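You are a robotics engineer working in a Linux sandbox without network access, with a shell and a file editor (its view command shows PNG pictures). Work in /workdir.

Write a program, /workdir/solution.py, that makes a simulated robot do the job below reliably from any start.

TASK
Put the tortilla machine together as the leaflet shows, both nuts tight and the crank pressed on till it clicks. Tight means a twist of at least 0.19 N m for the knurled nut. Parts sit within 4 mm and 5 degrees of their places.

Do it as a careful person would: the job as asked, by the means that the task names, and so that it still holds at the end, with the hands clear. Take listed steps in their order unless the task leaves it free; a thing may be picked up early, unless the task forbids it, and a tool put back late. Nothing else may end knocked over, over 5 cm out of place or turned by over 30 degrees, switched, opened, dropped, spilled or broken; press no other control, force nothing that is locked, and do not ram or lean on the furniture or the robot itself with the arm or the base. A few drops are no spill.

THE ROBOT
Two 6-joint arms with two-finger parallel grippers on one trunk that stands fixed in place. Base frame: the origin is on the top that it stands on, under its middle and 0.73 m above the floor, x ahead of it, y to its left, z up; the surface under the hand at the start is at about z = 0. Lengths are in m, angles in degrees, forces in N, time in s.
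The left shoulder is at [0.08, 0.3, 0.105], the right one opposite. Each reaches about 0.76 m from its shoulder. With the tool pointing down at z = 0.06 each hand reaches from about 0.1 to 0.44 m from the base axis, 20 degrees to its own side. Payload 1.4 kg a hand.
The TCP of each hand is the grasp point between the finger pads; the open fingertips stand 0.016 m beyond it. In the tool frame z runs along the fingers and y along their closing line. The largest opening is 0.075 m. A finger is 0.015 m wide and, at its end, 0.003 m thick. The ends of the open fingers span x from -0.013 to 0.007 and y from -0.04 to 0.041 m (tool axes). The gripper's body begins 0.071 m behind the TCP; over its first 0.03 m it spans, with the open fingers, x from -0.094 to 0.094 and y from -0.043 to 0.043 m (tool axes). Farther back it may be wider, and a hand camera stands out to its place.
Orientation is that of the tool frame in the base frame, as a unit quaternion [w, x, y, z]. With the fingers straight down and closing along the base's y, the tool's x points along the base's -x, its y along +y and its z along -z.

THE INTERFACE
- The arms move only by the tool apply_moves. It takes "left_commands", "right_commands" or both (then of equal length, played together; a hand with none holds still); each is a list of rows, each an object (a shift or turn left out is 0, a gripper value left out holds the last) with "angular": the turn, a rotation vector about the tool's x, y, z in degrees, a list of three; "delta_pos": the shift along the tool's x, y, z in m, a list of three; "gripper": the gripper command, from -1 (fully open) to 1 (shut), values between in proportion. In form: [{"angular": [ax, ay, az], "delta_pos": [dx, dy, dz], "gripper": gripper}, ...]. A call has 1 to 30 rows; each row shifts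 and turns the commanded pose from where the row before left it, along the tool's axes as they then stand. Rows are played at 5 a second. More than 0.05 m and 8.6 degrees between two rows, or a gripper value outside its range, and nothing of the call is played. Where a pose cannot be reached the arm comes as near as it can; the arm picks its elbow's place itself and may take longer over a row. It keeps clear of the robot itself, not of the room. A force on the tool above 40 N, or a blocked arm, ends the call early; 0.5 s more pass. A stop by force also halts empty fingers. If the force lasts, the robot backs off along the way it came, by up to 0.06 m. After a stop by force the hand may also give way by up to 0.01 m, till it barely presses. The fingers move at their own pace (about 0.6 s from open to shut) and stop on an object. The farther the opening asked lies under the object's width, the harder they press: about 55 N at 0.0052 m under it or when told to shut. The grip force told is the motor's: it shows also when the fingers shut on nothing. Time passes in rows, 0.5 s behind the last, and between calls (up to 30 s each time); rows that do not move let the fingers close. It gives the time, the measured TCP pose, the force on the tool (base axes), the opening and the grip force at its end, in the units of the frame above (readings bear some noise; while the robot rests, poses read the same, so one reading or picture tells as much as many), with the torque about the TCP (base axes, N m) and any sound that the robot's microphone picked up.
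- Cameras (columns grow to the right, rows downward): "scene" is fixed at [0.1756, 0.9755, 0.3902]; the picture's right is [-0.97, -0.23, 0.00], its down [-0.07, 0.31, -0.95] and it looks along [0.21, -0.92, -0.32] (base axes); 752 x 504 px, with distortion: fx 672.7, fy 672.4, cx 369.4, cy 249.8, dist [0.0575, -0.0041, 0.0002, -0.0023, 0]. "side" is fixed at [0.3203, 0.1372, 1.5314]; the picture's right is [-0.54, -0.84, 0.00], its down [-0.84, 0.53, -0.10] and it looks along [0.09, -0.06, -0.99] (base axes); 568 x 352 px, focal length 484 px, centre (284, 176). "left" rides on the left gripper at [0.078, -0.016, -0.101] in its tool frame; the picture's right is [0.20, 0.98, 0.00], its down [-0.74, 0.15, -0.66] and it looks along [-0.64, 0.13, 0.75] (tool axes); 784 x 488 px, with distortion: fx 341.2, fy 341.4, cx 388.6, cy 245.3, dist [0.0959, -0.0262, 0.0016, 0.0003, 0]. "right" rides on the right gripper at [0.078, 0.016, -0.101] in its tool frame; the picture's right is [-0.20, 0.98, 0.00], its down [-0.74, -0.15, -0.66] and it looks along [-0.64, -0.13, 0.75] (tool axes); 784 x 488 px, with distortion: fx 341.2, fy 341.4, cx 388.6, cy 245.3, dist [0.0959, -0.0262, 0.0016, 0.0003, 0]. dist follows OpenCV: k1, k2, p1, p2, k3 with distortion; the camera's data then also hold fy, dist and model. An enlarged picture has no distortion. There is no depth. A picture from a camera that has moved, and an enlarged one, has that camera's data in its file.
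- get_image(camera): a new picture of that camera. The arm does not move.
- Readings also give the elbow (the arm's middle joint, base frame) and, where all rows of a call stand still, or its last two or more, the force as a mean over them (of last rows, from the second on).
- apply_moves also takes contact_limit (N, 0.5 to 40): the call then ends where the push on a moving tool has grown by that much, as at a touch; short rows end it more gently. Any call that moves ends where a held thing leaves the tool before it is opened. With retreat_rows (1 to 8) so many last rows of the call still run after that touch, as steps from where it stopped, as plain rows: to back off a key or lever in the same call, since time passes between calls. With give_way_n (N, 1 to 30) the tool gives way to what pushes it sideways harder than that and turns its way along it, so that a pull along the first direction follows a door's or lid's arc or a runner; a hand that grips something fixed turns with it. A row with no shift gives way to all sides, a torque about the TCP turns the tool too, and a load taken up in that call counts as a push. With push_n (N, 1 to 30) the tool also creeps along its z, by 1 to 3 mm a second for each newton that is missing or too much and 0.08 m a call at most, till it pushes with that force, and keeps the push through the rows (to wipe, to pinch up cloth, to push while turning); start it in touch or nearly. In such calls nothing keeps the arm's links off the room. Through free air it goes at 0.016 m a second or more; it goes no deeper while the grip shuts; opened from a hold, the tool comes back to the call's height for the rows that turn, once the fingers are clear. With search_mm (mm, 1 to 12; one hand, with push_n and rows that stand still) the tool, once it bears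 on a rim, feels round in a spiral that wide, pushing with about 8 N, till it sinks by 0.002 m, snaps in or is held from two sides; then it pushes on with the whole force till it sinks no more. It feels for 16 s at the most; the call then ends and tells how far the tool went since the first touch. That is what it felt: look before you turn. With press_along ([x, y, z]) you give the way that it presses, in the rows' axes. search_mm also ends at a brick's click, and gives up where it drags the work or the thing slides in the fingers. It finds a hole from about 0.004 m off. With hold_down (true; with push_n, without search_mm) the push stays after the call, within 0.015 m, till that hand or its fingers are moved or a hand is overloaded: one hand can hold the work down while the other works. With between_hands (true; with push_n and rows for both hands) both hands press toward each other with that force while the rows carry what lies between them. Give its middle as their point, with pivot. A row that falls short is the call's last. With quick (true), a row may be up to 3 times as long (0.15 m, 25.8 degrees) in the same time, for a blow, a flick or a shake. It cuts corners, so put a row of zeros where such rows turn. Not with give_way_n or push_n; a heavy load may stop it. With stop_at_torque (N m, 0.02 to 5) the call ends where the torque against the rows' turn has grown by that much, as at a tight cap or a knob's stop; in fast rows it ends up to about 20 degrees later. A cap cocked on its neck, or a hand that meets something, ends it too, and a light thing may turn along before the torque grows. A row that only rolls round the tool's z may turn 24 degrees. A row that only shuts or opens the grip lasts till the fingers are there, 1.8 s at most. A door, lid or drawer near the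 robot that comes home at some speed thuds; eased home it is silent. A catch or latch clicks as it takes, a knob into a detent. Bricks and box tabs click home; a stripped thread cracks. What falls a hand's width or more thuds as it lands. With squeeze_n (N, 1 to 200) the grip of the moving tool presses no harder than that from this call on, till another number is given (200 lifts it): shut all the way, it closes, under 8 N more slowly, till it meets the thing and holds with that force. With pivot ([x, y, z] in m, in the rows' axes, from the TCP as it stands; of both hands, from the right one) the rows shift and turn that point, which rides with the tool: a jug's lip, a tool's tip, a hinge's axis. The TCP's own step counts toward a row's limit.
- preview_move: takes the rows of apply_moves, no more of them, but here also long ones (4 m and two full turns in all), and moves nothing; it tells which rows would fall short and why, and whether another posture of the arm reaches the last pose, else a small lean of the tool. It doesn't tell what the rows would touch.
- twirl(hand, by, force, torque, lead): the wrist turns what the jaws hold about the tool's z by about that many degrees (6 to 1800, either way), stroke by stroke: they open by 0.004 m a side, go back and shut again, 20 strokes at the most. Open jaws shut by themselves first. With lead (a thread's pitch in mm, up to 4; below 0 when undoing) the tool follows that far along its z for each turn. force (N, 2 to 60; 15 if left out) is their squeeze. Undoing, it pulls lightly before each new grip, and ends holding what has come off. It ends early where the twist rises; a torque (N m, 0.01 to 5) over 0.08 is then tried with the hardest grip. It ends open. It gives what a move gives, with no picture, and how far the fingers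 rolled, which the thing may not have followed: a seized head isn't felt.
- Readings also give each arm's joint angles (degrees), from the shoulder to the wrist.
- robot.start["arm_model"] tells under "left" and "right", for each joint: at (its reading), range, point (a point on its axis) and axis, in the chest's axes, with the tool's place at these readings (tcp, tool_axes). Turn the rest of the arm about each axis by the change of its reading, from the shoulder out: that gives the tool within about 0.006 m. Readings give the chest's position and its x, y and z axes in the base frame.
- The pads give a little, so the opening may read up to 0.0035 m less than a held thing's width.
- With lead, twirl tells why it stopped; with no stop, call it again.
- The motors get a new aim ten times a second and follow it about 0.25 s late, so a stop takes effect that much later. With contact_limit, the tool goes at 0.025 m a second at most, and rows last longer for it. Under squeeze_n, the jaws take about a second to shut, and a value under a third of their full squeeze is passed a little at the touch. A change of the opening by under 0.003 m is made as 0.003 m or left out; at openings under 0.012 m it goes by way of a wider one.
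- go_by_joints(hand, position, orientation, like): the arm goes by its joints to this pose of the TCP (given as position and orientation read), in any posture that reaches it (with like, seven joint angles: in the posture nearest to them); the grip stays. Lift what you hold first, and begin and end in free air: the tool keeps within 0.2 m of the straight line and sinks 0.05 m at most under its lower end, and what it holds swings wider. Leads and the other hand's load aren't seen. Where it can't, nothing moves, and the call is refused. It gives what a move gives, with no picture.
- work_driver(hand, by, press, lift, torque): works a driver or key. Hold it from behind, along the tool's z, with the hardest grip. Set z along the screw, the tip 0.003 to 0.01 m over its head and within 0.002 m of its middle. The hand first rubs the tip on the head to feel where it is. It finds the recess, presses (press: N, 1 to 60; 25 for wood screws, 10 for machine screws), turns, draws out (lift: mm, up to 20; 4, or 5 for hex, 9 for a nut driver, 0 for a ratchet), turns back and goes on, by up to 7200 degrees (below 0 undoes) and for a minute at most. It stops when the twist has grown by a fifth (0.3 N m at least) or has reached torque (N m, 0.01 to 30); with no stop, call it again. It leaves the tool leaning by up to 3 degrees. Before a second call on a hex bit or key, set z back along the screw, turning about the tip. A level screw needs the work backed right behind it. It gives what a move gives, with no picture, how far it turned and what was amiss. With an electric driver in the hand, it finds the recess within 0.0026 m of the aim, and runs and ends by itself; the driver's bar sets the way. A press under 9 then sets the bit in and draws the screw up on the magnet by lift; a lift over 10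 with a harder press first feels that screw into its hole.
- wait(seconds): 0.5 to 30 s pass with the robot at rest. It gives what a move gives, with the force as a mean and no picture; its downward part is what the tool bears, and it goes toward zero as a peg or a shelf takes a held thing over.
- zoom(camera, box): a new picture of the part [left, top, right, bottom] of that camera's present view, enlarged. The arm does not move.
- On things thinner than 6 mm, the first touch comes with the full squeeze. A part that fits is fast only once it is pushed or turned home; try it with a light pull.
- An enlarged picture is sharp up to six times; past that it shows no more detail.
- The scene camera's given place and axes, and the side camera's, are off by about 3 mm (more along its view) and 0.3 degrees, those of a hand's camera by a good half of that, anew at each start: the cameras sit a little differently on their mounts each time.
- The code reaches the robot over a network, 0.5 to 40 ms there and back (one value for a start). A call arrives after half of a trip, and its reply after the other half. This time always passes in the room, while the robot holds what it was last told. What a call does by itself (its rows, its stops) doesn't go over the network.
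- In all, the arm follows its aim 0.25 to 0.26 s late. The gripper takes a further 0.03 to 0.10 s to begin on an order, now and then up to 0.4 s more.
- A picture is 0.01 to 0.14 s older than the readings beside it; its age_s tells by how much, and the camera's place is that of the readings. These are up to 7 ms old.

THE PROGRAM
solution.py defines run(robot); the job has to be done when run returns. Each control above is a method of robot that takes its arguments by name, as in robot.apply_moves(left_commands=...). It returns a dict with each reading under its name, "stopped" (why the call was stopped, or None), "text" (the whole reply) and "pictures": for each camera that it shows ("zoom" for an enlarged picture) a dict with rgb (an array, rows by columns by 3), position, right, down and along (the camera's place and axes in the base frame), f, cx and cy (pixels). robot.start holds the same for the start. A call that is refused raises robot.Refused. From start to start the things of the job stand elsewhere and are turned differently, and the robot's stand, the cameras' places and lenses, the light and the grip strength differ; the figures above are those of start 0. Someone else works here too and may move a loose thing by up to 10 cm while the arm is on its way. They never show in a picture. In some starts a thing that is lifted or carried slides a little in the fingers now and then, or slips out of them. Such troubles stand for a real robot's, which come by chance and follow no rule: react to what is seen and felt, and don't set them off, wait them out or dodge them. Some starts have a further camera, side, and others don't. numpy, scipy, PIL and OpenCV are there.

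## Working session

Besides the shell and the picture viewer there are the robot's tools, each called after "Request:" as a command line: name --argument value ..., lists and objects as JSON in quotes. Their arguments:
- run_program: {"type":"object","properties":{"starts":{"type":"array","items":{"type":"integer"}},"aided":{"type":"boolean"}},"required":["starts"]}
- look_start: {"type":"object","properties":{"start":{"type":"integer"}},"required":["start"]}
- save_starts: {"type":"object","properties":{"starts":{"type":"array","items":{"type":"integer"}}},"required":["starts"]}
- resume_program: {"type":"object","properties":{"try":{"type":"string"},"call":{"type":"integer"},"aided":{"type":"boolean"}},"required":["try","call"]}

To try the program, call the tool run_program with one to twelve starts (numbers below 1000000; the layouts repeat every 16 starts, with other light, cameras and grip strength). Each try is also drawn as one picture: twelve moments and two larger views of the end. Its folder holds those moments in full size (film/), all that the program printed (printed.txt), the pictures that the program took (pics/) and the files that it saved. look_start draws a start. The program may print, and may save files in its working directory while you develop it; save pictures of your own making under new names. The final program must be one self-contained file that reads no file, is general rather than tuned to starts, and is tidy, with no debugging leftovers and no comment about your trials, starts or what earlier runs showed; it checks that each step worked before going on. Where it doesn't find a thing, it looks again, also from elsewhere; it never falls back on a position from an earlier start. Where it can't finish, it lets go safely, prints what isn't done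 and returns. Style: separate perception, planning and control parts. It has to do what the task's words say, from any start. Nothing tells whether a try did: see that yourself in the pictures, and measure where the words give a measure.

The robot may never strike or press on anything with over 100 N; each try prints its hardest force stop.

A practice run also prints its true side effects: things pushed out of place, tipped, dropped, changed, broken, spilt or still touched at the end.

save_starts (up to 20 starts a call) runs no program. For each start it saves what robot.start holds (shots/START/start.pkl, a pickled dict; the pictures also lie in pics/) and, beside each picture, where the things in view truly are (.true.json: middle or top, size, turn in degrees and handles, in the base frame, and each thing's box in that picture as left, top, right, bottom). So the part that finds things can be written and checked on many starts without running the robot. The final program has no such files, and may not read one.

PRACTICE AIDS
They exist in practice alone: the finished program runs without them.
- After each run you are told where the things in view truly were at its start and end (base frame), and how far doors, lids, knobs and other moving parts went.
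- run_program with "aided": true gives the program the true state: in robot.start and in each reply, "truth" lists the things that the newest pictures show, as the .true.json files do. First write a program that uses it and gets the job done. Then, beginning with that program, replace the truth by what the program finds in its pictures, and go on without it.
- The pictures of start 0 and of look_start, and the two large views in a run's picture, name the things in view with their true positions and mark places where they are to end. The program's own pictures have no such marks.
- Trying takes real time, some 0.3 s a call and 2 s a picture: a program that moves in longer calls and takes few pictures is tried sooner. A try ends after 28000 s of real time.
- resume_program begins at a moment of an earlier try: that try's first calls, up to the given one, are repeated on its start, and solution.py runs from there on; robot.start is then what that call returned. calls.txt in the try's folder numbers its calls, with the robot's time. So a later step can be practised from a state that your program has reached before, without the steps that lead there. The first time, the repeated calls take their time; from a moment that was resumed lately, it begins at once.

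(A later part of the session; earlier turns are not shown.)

```bash
cd /workdir && cat src/a_geom.py src/b_models.py
```

```text
"""Assembles the tortilla machine.

The arms' readings are some millimetres and degrees off, so every grasp and every
fit is steered by the hand cameras: solid models of the parts and of the frame are
matched to the edges in the pictures, and the hand is moved by what is left over.
"""
import functools
import itertools

import cv2
import numpy as np
from scipy.sparse.csgraph import dijkstra
from scipy.spatial import ConvexHull
from scipy.spatial.transform import Rotation

cv2.setNumThreads(1)

MM = 0.001
HANDS = ("left", "right")
EX, EY, EZ = np.eye(3)


# =============================================================================
# Geometry: poses and solids
# =============================================================================

def unit(v):
    v = np.asarray(v, float)
    return v / (np.linalg.norm(v, axis=-1, keepdims=True) + 1e-12)


def pose(position=(0, 0, 0), rotation=None):
    out = np.eye(4)
    out[:3, 3] = position
    if rotation is not None:
        out[:3, :3] = rotation
    return out


def shift(x=0.0, y=0.0, z=0.0):
    return pose((x, y, z))


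def turn(x=0.0, y=0.0, z=0.0):
    """The pose that turns by a rotation vector given in degrees."""
    return pose(rotation=cv2.Rodrigues(np.radians([x, y, z]))[0])


def inverse(t):
    return pose(-t[:3, :3].T @ t[:3, 3], t[:3, :3].T)


def carry(t, points):
    return np.asarray(points) @ t[:3, :3].T + t[:3, 3]


def from_twist(twist):
    """Pose from three shifts (m) and a rotation vector (rad)."""
    return pose(twist[:3], cv2.Rodrigues(np.array(twist[3:], float))[0])


def to_twist(t):
    return np.r_[t[:3, 3], Rotation.from_matrix(t[:3, :3]).as_rotvec()]


def gap(a, b):
    """Distance (m) and angle (degrees) between two poses."""
    twist = to_twist(inverse(a) @ b)
    return np.linalg.norm(twist[:3]), np.degrees(np.linalg.norm(twist[3:]))


def blend(a, b, share):
    out = a @ from_twist(np.r_[0, 0, 0, to_twist(inverse(a) @ b)[3:] * share])
    out[:3, 3] = a[:3, 3] + share * (b[:3, 3] - a[:3, 3])
    return out


def heading(t):
    return np.degrees(np.arctan2(t[1, 0], t[0, 0]))


def spread(*sigmas):
    """Covariance of a twist from three lengths (mm) and three angles (degrees)."""
    return np.diag(np.r_[np.array(sigmas[:3]) * MM, np.radians(sigmas[3:])] ** 2)


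def adjoint(t):
    """Maps a twist in the axes of t to the same motion in the outer axes."""
    rot, (x, y, z) = t[:3, :3], t[:3, 3]
    out = np.zeros((6, 6))
    out[:3, :3] = out[3:, 3:] = rot
    out[:3, 3:] = np.array([[0, -z, y], [z, 0, -x], [-y, x, 0]]) @ rot
    return out


class Solid:
    """A convex solid, given by its corners in millimetres."""

    def __init__(self, corners, tone=None, outline=True):
        self.corners = np.asarray(corners, float) * MM
        self.tone = tone
        self.outline = outline
        hull = ConvexHull(self.corners)
        _, first, face = np.unique(np.round(hull.equations * [1, 1, 1, 10], 4) + 0.0, axis=0,
                                   return_index=True, return_inverse=True)
        self.planes = hull.equations[first]
        self.triangles, self.normals = self.corners[hull.simplices], hull.equations[:, :3]
        self.volume = hull.volume
        self.edges = [(*np.delete(hull.simplices[i], k), face[i], face[j])
                      for i, near in enumerate(hull.neighbors) for k, j in enumerate(near)
                      if i < j and hull.equations[i, :3] @ hull.equations[j, :3] < 0.9999]


def box(xs, ys, zs, *tone, **options):
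    return Solid(list(itertools.product(xs, ys, zs)), *tone, **options)


def tapered(layers, *tone, **options):
    """The hull of level rectangles, each given as (xs, ys, z)."""
    return Solid([(x, y, z) for xs, ys, z in layers for x in xs for y in ys], *tone, **options)


def circle(axis, centre, radius, level, sides):
    angles = np.arange(sides) * 2 * np.pi / sides
    flat = np.c_[np.cos(angles), np.sin(angles)] * radius + centre
    return np.insert(flat, axis, level, axis=1)


def turned(axis, profile, *tone, centre=(0, 0), sides=24, **options):
    """A solid of revolution; its profile lists (level along the axis, radius)."""
    return Solid(np.vstack([circle(axis, centre, r, level, sides) for level, r in profile]), *tone, **options)


class Shape:
    """Solids and the rims of their holes, with points sampled on edges and faces."""

    CREASE = np.cos(np.radians(28))

    def __init__(self, solids, holes=(), spacing=2.5 * MM):
        self.solids = solids
        self.planes = np.vstack([s.planes for s in solids])
        self.starts = np.cumsum([0] + [len(s.planes) for s in solids[:-1]])
        self.corners = np.vstack([s.corners for s in solids])
        self.centre = (self.corners.min(0) + self.corners.max(0)) / 2
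        self.half_size = np.ptp(self.corners, axis=0) / 2
        self.radius = np.linalg.norm(self.corners - self.centre, axis=1).max()
        ends, normals, owner, nodes = [], [], [], []
        for k, solid in enumerate(solids):
            base = sum(map(len, nodes))
            nodes.append(solid.corners)
            for i, j, f, g in solid.edges if solid.outline else ():
                ends.append((base + i, base + j))
                normals.append(solid.planes[[f, g], :3])
                owner.append(k)
        for axis, centre, radius, level, facing in holes:
            base = sum(map(len, nodes))
            nodes.append(circle(axis, centre, radius, level, 24) * MM)
            for i in range(24):
                ends.append((base + i, base + (i + 1) % 24))
                normals.append(np.eye(3)[[axis, axis]] * facing)
                owner.append(-1)
        self.nodes = np.vstack(nodes)
        self._sample(np.array(ends, int).reshape(-1, 2), np.array(normals).reshape(-1, 2, 3),
                     np.array(owner, int), spacing)
        self._sprinkle()

    def _sprinkle(self, count=500):
        triangles = np.vstack([s.triangles for s in self.solids])
        normals = np.vstack([s.normals for s in self.solids])
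        tones = np.concatenate([[s.tone or ""] * len(s.triangles) for s in self.solids])
        areas = np.linalg.norm(np.cross(*(triangles[:, 1:] - triangles[:, :1]).swapaxes(0, 1)), axis=1)
        chance = np.random.default_rng(0)
        picks = chance.choice(len(areas), count, p=areas / areas.sum())
        spots = np.einsum("ij,ijk->ik", chance.dirichlet((1, 1, 1), count), triangles[picks])
        keep = self.depth(spots + 0.3 * MM * normals[picks]) < 0
        self.spots, self.spot_normals, self.spot_tones = spots[keep], normals[picks][keep], tones[picks][keep]

    def _sample(self, ends, normals, owner, spacing):
        length = np.linalg.norm(self.nodes[ends[:, 1]] - self.nodes[ends[:, 0]], axis=1)
        count = np.maximum(np.round(length / spacing), 1).astype(int)
        edge = np.repeat(np.arange(len(ends)), count)
        share = (np.arange(len(edge)) - np.repeat(np.cumsum(count) - count, count) + 0.5) / count[edge]
        a, b = self.nodes[ends[edge, 0]], self.nodes[ends[edge, 1]]
        points = a + share[:, None] * (b - a)
        n1, n2 = normals[edge, 0], normals[edge, 1]
        cosine = np.sum(n1 * n2, axis=1, keepdims=True)
        past1, past2 = unit(n2 - cosine * n1), unit(n1 - cosine * n2)
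        probe = 0.15 * MM
        beside1 = self.depth(points + probe * (past1 - 0.3 * n1)) > 0
        beside2 = self.depth(points + probe * (past2 - 0.3 * n2)) > 0
        outside = self.depth(points + probe * unit(n1 + n2)) > 0
        hole = owner[edge] < 0
        crease = cosine[:, 0] < self.CREASE
        free = ~outside & ~(crease & (beside1 | beside2))
        nook = crease & outside & (beside1 ^ beside2)
        keep = hole | free | nook
        self.points, self.along = points[keep], unit(b - a)[keep]
        self.normal1, self.normal2 = n1[keep], n2[keep]
        self.sharp, self.nook = (crease | hole)[keep], (nook & ~hole)[keep]
        self.owner, self.edge = owner[edge][keep], edge[keep]
        self.ends, self.share = ends[edge][keep], share[keep]
        self.length = (length / count)[edge][keep]

    def depth(self, points):
        """How deep points lie inside the shape; outside, about minus their distance."""
        heights = points @ self.planes[:, :3].T + self.planes[:, 3]
        return -np.maximum.reduceat(heights, self.starts, axis=1).min(axis=1)

    def hides(self, eye, points, grow=-0.12 * MM):
        """Which points the shape hides from the eye, all in its own axes."""
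        rays = points - eye
        reach = np.clip(rays @ (self.centre - eye) / np.sum(rays * rays, axis=1), 0, 1)
        near = np.linalg.norm(eye + reach[:, None] * rays - self.centre, axis=1) < self.radius + abs(grow)
        hidden = np.zeros(len(points), bool)
        if near.any():
            rate = rays[near] @ self.planes[:, :3].T
            rate[np.abs(rate) < 1e-12] = 1e-12
            meet = (grow - self.planes[:, 3] - self.planes[:, :3] @ eye) / rate
            enter = np.maximum.reduceat(np.where(rate < 0, meet, 0.0), self.starts, axis=1)
            leave = np.minimum.reduceat(np.where(rate > 0, meet, 1.0), self.starts, axis=1)
            hidden[near] = (np.maximum(enter, 0.0) < np.minimum(leave, 1.0)).any(axis=1)
        return hidden


# =============================================================================
# Models: the parts (in millimetres) and how the leaflet puts them together
# =============================================================================
# The machine's axes: origin on the table midway between the side walls, x from the
# open front to the back stop, y along the rollers toward the gears, z up.

SIDES = (-1, 1)
WALL_Y, WALL_TOP, SLOT_X, AXLE_Z = 68.4, 105.0, 23.55, 79.8
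BAR_TOP, STUD_TOP = 112.8, 123.0


def span(side, a, b):
    return sorted((side * a, side * b))


def chamfered(xs, ys, z0, z1, cut, length, *tone):
    """A block whose end at z1 is cut back by cut over the given length."""
    inner = [(low + cut, high - cut) for low, high in (xs, ys)]
    return tapered([(xs, ys, z0), (xs, ys, z1 - np.sign(z1 - z0) * length), (*inner, z1)], *tone)


def frame_shape():
    solids = [box((-74.8, 74.8), (-79.2, 104.4), (0, 11.8), "red"), box((58.7, 66.5), (-62.1, 62.1), (11.8, 25.2), "red")]
    for side in SIDES:
        wall = span(side, 62.4, 74.4)
        solids.append(box((-50, 50), wall, (11.8, 74.8), "red"))
        solids += [chamfered(xs, wall, 74.8, WALL_TOP, 0.85, 3.2, "red")
                   for xs in ((-50, -29.35), (-17.8, 17.8), (29.35, 50))]
        solids.append(turned(2, [(WALL_TOP, 2.9), (STUD_TOP - 1, 2.9), (STUD_TOP, 2.1)],
                             centre=(0, side * WALL_Y), sides=16))
        solids.append(box(span(side, 53.9, 60.1), (86.6, 103.5), (11.8, 49.7), "red"))
        solids += [box(span(side, 46.1, 53.9), ys, (11.8, 49.7), "red") for ys in ((86.6, 92.5), (97.7, 103.5))]
    return Shape(solids)


def roller_shape(tone, shaft_end):
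    return Shape([turned(1, [(-60, 21.5), (-58.5, 23), (58.5, 23), (60, 21.5)], tone, sides=32),
                  turned(1, [(shaft_end, 4.2), (shaft_end + 1, 4.95), (78, 4.95)], sides=16),
                  turned(1, [(78, 23.2), (85.5, 23.2)], "brass", sides=20)], spacing=2 * MM)


def cradle_shape():
    ends = [span(side, 63, 72.8) for side in SIDES]
    return Shape([box((-11.9, 11.9), ys, (-27, -5), "wood") for ys in ends]
                 + [box(span(side, 5.7, 11.9), ys, (-5, 3.6), "wood") for ys in ends for side in SIDES])


def bar_shape():
    feet = [chamfered(span(side, 18.55, 28.45), (-5.65, 5.65), 18.9, 0, 0.7, 1.7, "brass") for side in SIDES]
    return Shape([box((-50, 50), (-9, 9), (18.9, 26.7), "steel")] + feet,
                 [(2, (x, 0), 4.0, z, facing) for x in (-40, 0, 40) for z, facing in ((26.7, 1), (18.9, -1))],
                 spacing=1.5 * MM)


def nut_shape():
    return Shape([turned(2, [(4.9, 12.4), (15, 12.4)], "brass", sides=32), turned(2, [(0, 7.05), (4.9, 7.05)], "brass")],
                 [(2, (0, 0), 3.3, 15, 1), (2, (0, 0), 3.3, 0, -1)], spacing=1.2 * MM)


def guard_shape():
    return Shape([box((-53, 53), (-2, 2), (0, 98.6), "yellow"), box((-44.1, 44.1), (-10, -2), (95.1, 98.6), "yellow")],
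                 spacing=2 * MM)


def holder_shape():
    return Shape([box((-34.8, 34.8), span(side, 2.5, 10.6), (0, 24), "wood") for side in SIDES])


def hopper_shape():
    solids = []
    for side in SIDES:
        end, length = span(side, 48.05, 51.05), (-48.05, 48.05)
        solids += [box(span(side, 33.9, 36.9), length, (28, 52), "steel"), box((-36.9, 36.9), end, (28, 52), "steel"),
                   box((-39.8, 39.8), end, (11.1, 28), "steel"),
                   tapered([((-26, 26), end, 11.1), ((-20, 20), end, 2.1)], "steel"),
                   tapered([(span(side, 33.9, 36.9), length, 28), (span(side, 17, 20), length, 2.1)], "steel"),
                   box(span(side, 35, 45), (-74, 74), (8, 11.1), "steel")]
        solids += [turned(2, [(0, 1.8), (1.5, 3), (8, 3)], centre=(side * 40, y), sides=16) for y in (-68.2, 68.2)]
    return Shape(solids, spacing=2 * MM)


def lid_shape():
    return Shape([box((-38, 38), (-52, 52), (7.8, 12), "brown"),
                  chamfered((-33, 33), (-47.3, 47.3), 7.8, 0, 1.5, 1.5, "brown"),
                  turned(2, [(12, 9.85), (24, 9.85)], "brown"),
                  turned(2, [(24, 9.85), (28.3, 12.7), (33.2, 12.3), (34, 11)], "brown")], spacing=2 * MM)


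def slide_shape():
    return Shape([box((-62, 62), (-60.5, 60.5), (0, 4), "white"), box((59, 62), (-57.5, 57.5), (4, 10.4), "white"),
                  chamfered((-61.8, -56), (-19.2, 19.2), 4, 29.5, 1, 1, "black")]
                 + [box((-62, 62), span(side, 57.5, 60.5), (4, 10.4), "white") for side in SIDES], spacing=2 * MM)


def crank_shape():
    """Origin in the mouth of the bore, the arm along x."""
    return Shape([turned(1, [(-26, 10.05), (0, 10.05)], "steel"), box((0, 54), (-25.2, -20.4), (-5.7, 5.7), "steel"),
                  turned(1, [(-26.4, 7), (-20.4, 7)], "brown", centre=(52.2, 0)),
                  turned(1, [(-66, 9), (-65, 10), (-29.4, 10), (-26.4, 7)], "brown", centre=(52.2, 0))],
                 [(1, (0, 0), 5.45, 0, 1)], spacing=1.5 * MM)


def gripper_shape(opening):
    """The fingers and the slide behind them, in the tool's axes."""
    layers = (((-6, 5.8), (0, 2.95), 15.5), ((-27, 7.3), (0, 6.55), -12.1),
              ((-44.3, 7.2), (1.6, 14.6), -31.6), ((-62, 7.5), (2.3, 21.4), -48.5))
    solids = [box((-90, 10), (-60, 60), (-78, -52), outline=False)]
    for side in SIDES:
        half = opening / MM / 2
        placed = [(xs, span(side, half + a, half + b), z) for xs, (a, b), z in layers]
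        solids += [tapered(placed[k:k + 2], "black") for k in range(3)]
        solids.append(box((-90, 9.5), span(side, half + 1.3, half + 22.4), (-60, -48.5), outline=False))
    return Shape(solids, spacing=1.5 * MM)


def at(x=0.0, y=0.0, z=0.0):
    return shift(x * MM, y * MM, z * MM)


class Kind:
    """A kind of part: its shape, the turns that leave it the same, and the ways it can lie."""

    def __init__(self, name, shape, same=(), lies=(), axis=None):
        self.name, self.shape, self.axis = name, shape, axis
        self.same = [np.eye(4), *same]
        self.rests = [self.resting(way) for way in (np.eye(4), *lies)]

    def resting(self, way):
        """The pose of the part turned that way, its middle over the origin, on the plane z = 0."""
        middle = carry(way, self.shape.centre)
        return shift(-middle[0], -middle[1], -carry(way, self.shape.corners)[:, 2].min()) @ way


HALF_TURN = [turn(z=180)]
FRAME = Kind("frame", frame_shape())
BOARD = Kind("board", Shape([box((-125, 125), (-150, 150), (0, 8), "wood")], spacing=5 * MM), HALF_TURN)
CRADLE = Kind("cradle", cradle_shape())
HOLDER = Kind("holder", holder_shape())
WHITE = Kind("white roller", roller_shape("white", -99.5), axis=1)
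BLUE = Kind("blue roller", roller_shape("blue", -77.5), axis=1)
BAR = Kind("bearing bar", bar_shape(), HALF_TURN, [turn(x=80), turn(x=180)])
NUT = Kind("nut", nut_shape(), lies=[turn(x=25), turn(x=50), turn(x=85), turn(x=180)], axis=2)
GUARD = Kind("gear guard", guard_shape(), lies=[turn(x=-90), turn(x=85)])
HOPPER = Kind("hopper", hopper_shape(), HALF_TURN, [turn(y=79), turn(x=180)])
LID = Kind("lid", lid_shape(), HALF_TURN, [turn(y=139)])
SLIDE = Kind("slide", slide_shape(), lies=[turn(y=171)])
CRANK = Kind("crank", crank_shape(), lies=[turn(x=180)])

STANDS = {WHITE: CRADLE, BLUE: CRADLE, GUARD: HOLDER}
STORED = {kind: Kind(kind.name, Shape(kind.shape.solids + stand.shape.solids)) for kind, stand in STANDS.items()}
```

```bash
cd /workdir && cat src/c_kin.py src/d_vision.py
```

```text
# =============================================================================
# Models: the arms
# =============================================================================

LIMITS = np.array([[-148, 148], [-88, 118], [2, 175], [-88, 88], [2, 178], [-118, 118]], float)
UPPER_ARM, FOREARM, WRIST, TOOL = 0.264, (0.245, 0.06), 0.074, (0.044, 0.0, 0.1663)


def side_of(hand):
    return 1 if hand == "left" else -1


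def arm_base(hand):
    return np.array([0.06, 0.3 * side_of(hand), 0.105])


def arm_frames(hand, q):
    """Poses of shoulder, elbow, the two wrist joints and the tool at joint angles q (degrees)."""
    side = side_of(hand)
    shoulder = pose(arm_base(hand)) @ turn(z=-side * q[0]) @ shift(0.02) @ turn(y=q[1])
    elbow = shoulder @ shift(z=UPPER_ARM) @ turn(y=q[2] - 90)
    bend = elbow @ shift(FOREARM[0], 0, FOREARM[1]) @ turn(y=q[3])
    swivel = bend @ shift(WRIST) @ turn(z=side * (q[4] - 90)) @ turn(y=90)
    return shoulder, elbow, bend, swivel, swivel @ turn(z=-side * q[5]) @ shift(*TOOL)


def forward(hand, q):
    return arm_frames(hand, q)[-1]


def joints_for(hand, tools):
    """Joint angles (degrees) for one tool pose or a stack of them; NaN where out of reach."""
    side, axes = side_of(hand), tools[..., :3, :3]
    wrist = tools[..., :3, 3] - axes @ TOOL - arm_base(hand)
    yaw = np.arctan2(wrist[..., 1], wrist[..., 0])
    cos, sin = np.cos(yaw)[..., None], np.sin(yaw)[..., None]
    ahead = cos * axes[..., 0, :] + sin * axes[..., 1, :]
    across, up = cos * axes[..., 1, :] - sin * axes[..., 0, :], axes[..., 2, :]
    dip = np.arctan2(-up[..., 2], ahead[..., 2])
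    reach = np.hypot(wrist[..., 0], wrist[..., 1]) - 0.02 - WRIST * np.cos(dip)
    height = wrist[..., 2] + WRIST * np.sin(dip)
    far = np.hypot(reach, height)
    corner = (UPPER_ARM ** 2 + far ** 2 - np.hypot(*FOREARM) ** 2) / (2 * UPPER_ARM * far)
    lean = np.arctan2(reach, height) - np.arccos(np.where(np.abs(corner) < 0.995, corner, np.nan))
    slope = (np.arctan2(UPPER_ARM * np.cos(lean) - height, reach - UPPER_ARM * np.sin(lean))
             + np.arctan2(FOREARM[1], FOREARM[0]))
    normal = np.sin(dip)[..., None] * ahead + np.cos(dip)[..., None] * up
    roll = np.arctan2(normal[..., 1], -normal[..., 0])
    swing = np.arcsin(np.clip(across[..., 2], -1, 1))
    return np.degrees(np.stack([-side * yaw, lean, slope - lean + np.pi / 2, dip - slope,
                                np.pi / 2 + side * swing, -side * roll], axis=-1))


def slack(q):
    """Degrees left to the nearest joint limit."""
    return np.nan_to_num(np.minimum(q - LIMITS[:, 0], LIMITS[:, 1] - q).min(axis=-1), nan=-99.0)


def joint_twists(hand, q):
    """The tool's twist, in its own axes, for one degree of each joint."""
    back = inverse(forward(hand, q))
    return np.array([to_twist(back @ forward(hand, q + 0.01 * step)) * 100 for step in np.eye(6)]).T


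def bending(q):
    """How the joints' offsets and their sag under the links' weight add to the angles read."""
    lean, slope, dip = np.moveaxis(np.radians(np.cumsum(q[..., 1:4], axis=-1) - [0, 104, 90]), -1, 0)
    out = np.zeros(q.shape + (11,))
    out[..., :6] = np.eye(6)
    out[..., 1, 6] = np.sin(lean)
    out[..., 1, 7] = out[..., 2, 8] = np.cos(slope)
    out[..., 2, 9] = out[..., 3, 10] = np.cos(dip)
    return out


def read_pose(reading, hand):
    w, x, y, z = reading[hand + "_orientation"]
    return pose(reading[hand + "_position"], Rotation.from_quat([x, y, z, w]).as_matrix())


def camera_pose(picture):
    left, _, right = np.linalg.svd(np.c_[picture["right"], picture["down"], picture["along"]])
    return pose(picture["position"], left @ right)


# =============================================================================
# Perception: matching a model to one picture
# =============================================================================

DICE = np.random.default_rng(0)

# Hue (degrees in Lab), its spread, and the range of saturation of each coloured tone.
TONES = {"red": (36, 9, 0.68, 2.0), "brown": (44, 12, 0.3, 0.62), "blue": (279, 18, 0.32, 2.0),
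         "yellow": (87, 8, 0.6, 2.0), "brass": (78, 16, 0.5, 2.0), "wood": (72, 8, 0.27, 0.48)}


def ramp(values, start, end):
    return np.clip((values - start) / (end - start), 0, 1)


class View:
    """A picture without distortion, and what is read from it."""

    WAYS = 8

    def __init__(self, picture, cast=(1, 1, 1)):
        rgb = picture["rgb"]
        self.height, self.width = rgb.shape[:2]
        self.focus = np.array([picture["f"], picture.get("fy", picture["f"])])
        self.middle = np.array([picture["cx"], picture["cy"]]) - 0.5
        lens = np.array([[self.focus[0], 0, self.middle[0]], [0, self.focus[1], self.middle[1]], [0, 0, 1]])
        us, vs = cv2.initUndistortRectifyMap(lens, np.array(picture.get("dist", np.zeros(5)), float), None, lens,
                                             (self.width, self.height), cv2.CV_32FC1)
        self.valid = (us > 3) & (us < self.width - 4) & (vs > 3) & (vs < self.height - 4)
        self.valid[:3] = self.valid[-3:] = self.valid[:, :3] = self.valid[:, -3:] = False
        self.rgb = cv2.remap(rgb, us, vs, cv2.INTER_CUBIC, borderMode=cv2.BORDER_REPLICATE)
        balanced = self.rgb.astype(np.float32) / np.float32(255 * np.asarray(cast))
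        self.lab = cv2.GaussianBlur(cv2.cvtColor(balanced.clip(0, 1), cv2.COLOR_RGB2Lab), (0, 0), 0.7)
        self.maps = {}

    def pixels(self, points):
        return points[..., :2] / np.maximum(points[..., 2:], 1e-3) * self.focus + self.middle

    def cells(self, points):
        """Row and column of points in the camera's axes; points outside fall on the border."""
        uv = self.pixels(points) + 0.5
        return (np.clip(uv[..., 1], 0, self.height - 1).astype(np.intp),
                np.clip(uv[..., 0], 0, self.width - 1).astype(np.intp))

    def tone(self, name):
        """How well each pixel fits a tone, from 0 to 1."""
        if name not in self.maps:
            light, a, b = cv2.split(cv2.GaussianBlur(self.lab, (0, 0), 0.8))
            saturation = np.hypot(a, b) / (light + 16)
            hue = np.degrees(np.arctan2(b, a))
            if name in TONES:
                middle, width, low, high = TONES[name]
                off = np.abs((hue - middle + 180) % 360 - 180)
                fits = (ramp(off, 2 * width, width) * ramp(saturation, low - 0.1, low)
                        * ramp(saturation, high + 0.1, high))
            else:
                green = ramp(-a / (light + 16), 0.05, 0.1)
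                grey = ramp(saturation, 0.33, 0.22) * (1 - green)
                fits = {"white": grey * ramp(light, 25, 40), "steel": grey * ramp(light, 12, 22),
                        "black": ramp(light, 40, 28)}[name]
            self.maps[name] = fits.astype(np.float32)
        return self.maps[name]

    def slope(self):
        return np.hypot(*(cv2.Sobel(self.lab[..., 0], cv2.CV_32F, *order, scale=1 / 8) for order in ((1, 0), (0, 1))))

    def edge_map(self, reach):
        """For each way an edge can run, whether one runs that way within reach pixels."""
        if reach not in self.maps:
            dx, dy = (cv2.Sobel(self.lab, cv2.CV_32F, *order, scale=1 / 8) for order in ((1, 0), (0, 1)))
            xx, yy, xy = (cv2.GaussianBlur(np.sum(m, axis=2), (0, 0), 1.2) for m in (dx * dx, dy * dy, dx * dy))
            power = np.hypot(xx - yy, 2 * xy)
            way = np.arctan2(2 * xy, xx - yy) + np.pi
            layers = []
            for k in range(self.WAYS):
                layer = power / (power + 3) * ramp(np.cos(way - 2 * np.pi * k / self.WAYS), 0.55, 0.9)
                layer = cv2.dilate(layer.astype(np.float32), np.ones((reach | 1, reach | 1), np.uint8))
                layers.append(cv2.GaussianBlur(layer, (0, 0), reach / 3))
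            layers = np.array(layers)
            self.maps[reach] = layers - 0.7 * layers.mean(axis=0)
        return self.maps[reach]

    def free_of(self, covers):
        """The pixels that none of the shapes, given with their poses before the camera, covers."""
        mask = np.zeros((self.height, self.width), np.uint8)
        for shape, place in covers:
            for solid in shape.solids:
                corners = carry(place, solid.corners)
                if corners[:, 2].max() > 0.01:
                    corners[:, 2] = np.maximum(corners[:, 2], 0.005)
                    cv2.fillConvexPoly(mask, cv2.convexHull(np.round(self.pixels(corners)).astype(np.int32)), 1)
        return self.valid & (cv2.dilate(mask, np.ones((5, 5), np.uint8)) == 0)


def facing_edges(shape, eye):
    rays = eye - shape.points
    first, second = np.sum(rays * shape.normal1, axis=1) > 0, np.sum(rays * shape.normal2, axis=1) > 0
    return np.flatnonzero(np.where(shape.sharp, first | second, first ^ second))


def facing_spots(shape, eye):
    """Spots of a known tone that face the eye; polished steel shows its tone on top alone."""
    facing = np.sum(unit(eye - shape.spots) * shape.spot_normals, axis=1) > 0.2
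    mirror = (shape.spot_tones == "steel") & (shape.spot_normals[:, 2] < 0.5)
    return np.flatnonzero(facing & ~mirror & (shape.spot_tones != ""))


def in_sight(view, shape, place, points, covers):
    """Which of the shape's points the picture shows."""
    seen = carry(place, points)
    shown = (seen[:, 2] > 0.02) & view.valid[view.cells(seen)]
    shown[shown] = ~shape.hides(inverse(place)[:3, 3], points[shown])
    for other, where, grow in covers:
        back = inverse(where)
        shown[shown] = ~other.hides(back[:3, 3], carry(back, seen[shown]), grow)
    return shown


class Edges:
    """The model's visible edges at one pose, and the picture's contrast across each."""

    def __init__(self, view, shape, place, covers, reach):
        chosen = facing_edges(shape, inverse(place)[:3, 3])
        seen = carry(place, shape.points[chosen])
        step = view.pixels(seen + shape.length[chosen, None] * shape.along[chosen] @ place[:3, :3].T) - view.pixels(seen)
        size = np.minimum(np.linalg.norm(step, axis=1), 12)
        keep = np.diff(np.floor(np.r_[0, np.cumsum(size)] / 3)) > 0
        keep[keep] = in_sight(view, shape, place, shape.points[chosen[keep]], covers)
        chosen, seen, along = chosen[keep], seen[keep], unit(step[keep])
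        self.reach, self.size, self.pixels = reach, np.maximum(size[keep], 3), view.pixels(seen)
        across = np.c_[-along[:, 1], along[:, 0]]
        rate = np.c_[across, -np.sum(across * seen[:, :2], axis=1) / seen[:, 2]] * view.focus[0] / seen[:, 2:]
        rate = rate @ place[:3, :3]
        self.rates = np.c_[rate, np.cross(shape.points[chosen], rate)]
        if len(chosen):
            line = self.pixels[:, None] + np.arange(-reach - 1, reach + 2)[None, :, None] * across[:, None]
            strips = [cv2.remap(view.lab, (line + aside * along[:, None]).astype(np.float32), None, cv2.INTER_LINEAR,
                                borderMode=cv2.BORDER_REPLICATE) for aside in (-1.5, 0, 1.5)]
            profile = sum(strips) / 3
            contrast = np.linalg.norm(profile[:, 2:] - profile[:, :-2], axis=2) / 2
            lengthwise = np.linalg.norm(strips[2] - strips[0], axis=2)[:, 1:-1] / 3
            self.contrast = contrast * ramp(lengthwise / (contrast + 0.5), 0.6, 0.25)
            before, here, after = contrast[:, :-2], contrast[:, 1:-1], contrast[:, 2:]
            peak = (here > before) & (here >= after) & (here > 0.8)
            self.offsets = (np.arange(1 - reach, reach)
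                            + peak * 0.5 * (before - after) / np.minimum(before - 2 * here + after, -1e-6))
            self.strength = peak * np.minimum(self.contrast[:, 1:-1] / 3, 1.5) ** 1.5

    def best_twist(self, start, cov):
        """Tries twists at random, ever nearer to the best, for the one that lies on most contrast."""
        some = np.arange(0, len(self.rates), max(1, len(self.rates) // 250))
        merit = np.minimum(self.contrast[some] / 3, 1)
        merit -= merit.mean(axis=1, keepdims=True)
        best = start
        for k in range(6):
            soft = cv2.GaussianBlur(merit, (0, 1), max(0.7, self.reach / 10 * 0.7 ** k), sigmaY=0.01)
            soft[:, [0, -1]] = 0
            twists = best + DICE.normal(size=(1200, 6)) @ np.linalg.cholesky(cov + 1e-14 * np.eye(6)).T
            twists[0] = best
            cells = np.clip(twists @ self.rates[some].T + self.reach + 0.5, 0, 2 * self.reach).astype(np.intp)
            order = np.argsort(-soft[np.arange(len(some)), cells].mean(axis=1))[:40]
            best, cov = twists[order[0]], 0.8 * np.cov(twists[order].T) + 0.05 * cov
        return best

    def pair(self, twist, blur, aside=0.0):
        """The offset of the picture's edge that goes with each sample, and the trust in it."""
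        pull = self.strength * np.exp(-0.5 * ((self.offsets - (self.rates @ twist + aside)[:, None]) / blur) ** 2)
        total = pull.sum(axis=1)
        nearest = self.offsets[np.arange(len(pull)), pull.argmax(axis=1)]
        offsets = nearest if blur < 1.6 else (pull * self.offsets).sum(axis=1) / (total + 1e-9)
        return offsets, total / (total + 0.15)


class Match:
    """A fitted pose before the camera, what the edges tell about it, and how well they fit."""

    def __init__(self, place, knowledge=np.zeros((6, 6))):
        self.place, self.knowledge, self.pull = place, knowledge, np.zeros(6)
        self.support = self.tint = self.clutter = self.length = 0.0
        self.taken = False

    @property
    def merit(self):
        return self.support * ramp(self.tint, -0.1, 0.75) * ramp(self.clutter, 1.5, 0.1) * ramp(self.length, 10, 50)


def match(view, shape, guess, cov, covers=()):
    """Fits the shape's edges to the picture, from a guess with the given covariance."""
    prior, place, reach = np.linalg.inv(cov), guess, None
    edges = Edges(view, shape, place, covers, 2)
    if len(edges.size) < 8:
        return Match(guess)
    widest = int(np.clip(2.8 * np.sqrt(np.mean(np.sum(edges.rates @ cov * edges.rates, axis=1))), 6, 56))
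    for reach in sorted({widest, max(widest // 2, 5), max(widest // 4, 5), 4}, reverse=True) + [4]:
        edges = Edges(view, shape, place, covers, reach)
        if len(edges.size) < 8:
            return Match(guess)
        rates, moved, twist = edges.rates, to_twist(inverse(guess) @ place), np.zeros(6)
        if reach > 7:
            twist = edges.best_twist(twist, np.linalg.inv(prior + rates.T @ rates / len(rates) / (reach / 3.5) ** 2))
        for blur in np.geomspace(max(reach / 7, 1.3), max(reach / 12, 0.8), 5):
            offsets, trust = edges.pair(twist, blur)
            weights = trust * edges.size / 8 / blur ** 2
            knowledge = rates.T @ (rates * weights[:, None])
            twist = np.linalg.solve(knowledge + prior, rates.T @ (weights * offsets) - prior @ moved)
        place = place @ from_twist(twist)
    found = Match(place)
    found.knowledge, found.pull = knowledge, rates.T @ (weights * (offsets - rates @ twist))
    found.support = np.average(edges.pair(twist, 0.7)[1], weights=edges.size)
    found.length = edges.size.sum()
    spots = facing_spots(shape, inverse(place)[:3, 3])
    spots = spots[in_sight(view, shape, place, shape.spots[spots], covers)]
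    rows, columns = view.cells(carry(place, shape.spots[spots]))
    fits = [view.tone(name)[row, column] for name, row, column in zip(shape.spot_tones[spots], rows, columns)]
    found.tint = np.mean(fits) if len(fits) > 3 else 0.6
    inner = np.linalg.norm(np.c_[columns, rows][:, None] - edges.pixels, axis=2).min(axis=1, initial=99) > 3.5
    found.clutter = np.sum(ramp(view.slope[rows, columns][inner], 2, 4)) / (inner.sum() + 3)
    return found


@functools.lru_cache(maxsize=None)
def sketch(shape, bearing, rise, edge_count=56, spot_count=16):
    """A few edge samples and spots that show when the shape is seen from that direction."""
    bearing, rise = np.radians([bearing, rise])
    eye = shape.centre + 0.3 * np.array([np.cos(bearing) * np.cos(rise), np.sin(bearing) * np.cos(rise), np.sin(rise)])
    edges, spots = facing_edges(shape, eye), facing_spots(shape, eye)
    edges, spots = edges[~shape.hides(eye, shape.points[edges])], spots[~shape.hides(eye, shape.spots[spots])]
    if not len(spots):
        spots = np.flatnonzero(shape.spot_tones != "")
    lengths = np.cumsum(shape.length[edges])
    return (edges[np.searchsorted(lengths, (np.arange(edge_count) + 0.5) / edge_count * lengths[-1])],
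            spots[np.arange(spot_count) * len(spots) // spot_count])


def scan(view, camera, kind, rest, area, free, count=3):
    """The likeliest places on the table for a part lying that way, by its tones and edges."""
    shape, back = kind.shape, inverse(camera)
    step = float(np.clip(shape.radius / 13, 2.5 * MM, 10 * MM))
    grid = np.stack(np.meshgrid(*(np.arange(*ends, step) for ends in area), [4 * MM]), axis=-1).reshape(-1, 3)
    names, counts = np.unique(shape.spot_tones[shape.spot_tones != ""], return_counts=True)
    tones = np.array([np.where(free, view.tone(name), np.nan) for name in names])
    tone_of = np.searchsorted(names, shape.spot_tones).clip(0, len(names) - 1)
    middles = carry(back, grid + carry(rest, shape.centre))
    near = max(3, int(0.8 * shape.radius * view.focus[0] / 0.3)) | 1
    hint = cv2.blur(np.nan_to_num(tones[counts.argmax()]), (near, near))[view.cells(middles)]
    inside = np.all(np.abs(view.pixels(middles) - view.middle) < view.middle + near / 2, axis=1)
    grid = grid[inside & (hint > 0.04) & (middles[:, 2] > 0.04) & (np.linalg.norm(middles, axis=1) < 0.52)]
    edges = np.where(free, view.edge_map(max(3, int(1.3 * step * view.focus[0] / 0.3))), np.nan)
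    round_one = kind.axis is not None and abs(rest[2, kind.axis]) > 0.99
    sweep = 360 / len(kind.same) if abs(rest[2, 2]) > 0.99 else 360
    found = []
    for yaw in [0] if round_one else np.linspace(0, sweep, int(np.radians(sweep) * shape.radius / step / 1.7), False):
        way = turn(z=yaw) @ rest
        rays = unit((camera[:3, 3] - grid - carry(way, shape.centre)) @ way[:3, :3])
        codes = (np.round(np.degrees(np.arctan2(rays[:, 1], rays[:, 0])) / 15) * 100
                 + np.round(np.degrees(np.arcsin(rays[:, 2])) / 15) + 50).astype(int)
        codes, which = np.unique(codes, return_inverse=True)
        if not len(codes):
            continue
        sketches = [sketch(shape, code // 100 * 15, (code % 100 - 50) * 15) for code in codes]
        origins, before = (grid @ back[:3, :3].T).astype(np.float32), back @ way
        spots = np.array([s[1] for s in sketches])[which]
        tint = seen_mean(tones[(tone_of[spots], *view.cells(carry(before, shape.spots)[spots] + origins[:, None]))])
        good = np.flatnonzero(tint > 0.4)
        samples = np.array([s[0] for s in sketches])[which[good]]
        seen = carry(before, shape.points)[samples] + origins[good, None]
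        along = (shape.along @ before[:3, :3].T)[samples]
        run = along[..., :2] - seen[..., :2] * along[..., 2:] / seen[..., 2:]
        ways = np.round(np.arctan2(run[..., 1], run[..., 0]) / np.pi * View.WAYS).astype(np.intp) % View.WAYS
        scores = seen_mean(edges[(ways, *view.cells(seen))]) * ramp(tint[good], 0.1, 0.8)
        found += [(scores[k], pose(grid[good[k]]) @ way) for k in np.argsort(-scores)[:60]]
    best = []
    for score, place in sorted(found, key=lambda entry: -entry[0]):
        if score > 0.12 and len(best) < count and not any(alike(kind, place, other) for _, other in best):
            best.append((score, place))
    return best


def seen_mean(values):
    """The mean of each row over the samples in sight; rows that are largely hidden count less."""
    shown = np.isfinite(values).sum(axis=1)
    return np.nansum(values, axis=1) / np.maximum(shown, 0.6 * values.shape[1])


def alike(kind, a, b, leeway=1.0):
    apart = np.linalg.norm(carry(a, kind.shape.centre) - carry(b, kind.shape.centre))
    return (apart < leeway * (0.2 * kind.shape.radius + 5 * MM)
            and gap(nearest_twin(kind, a, b), b)[1] < 20 * leeway)
```

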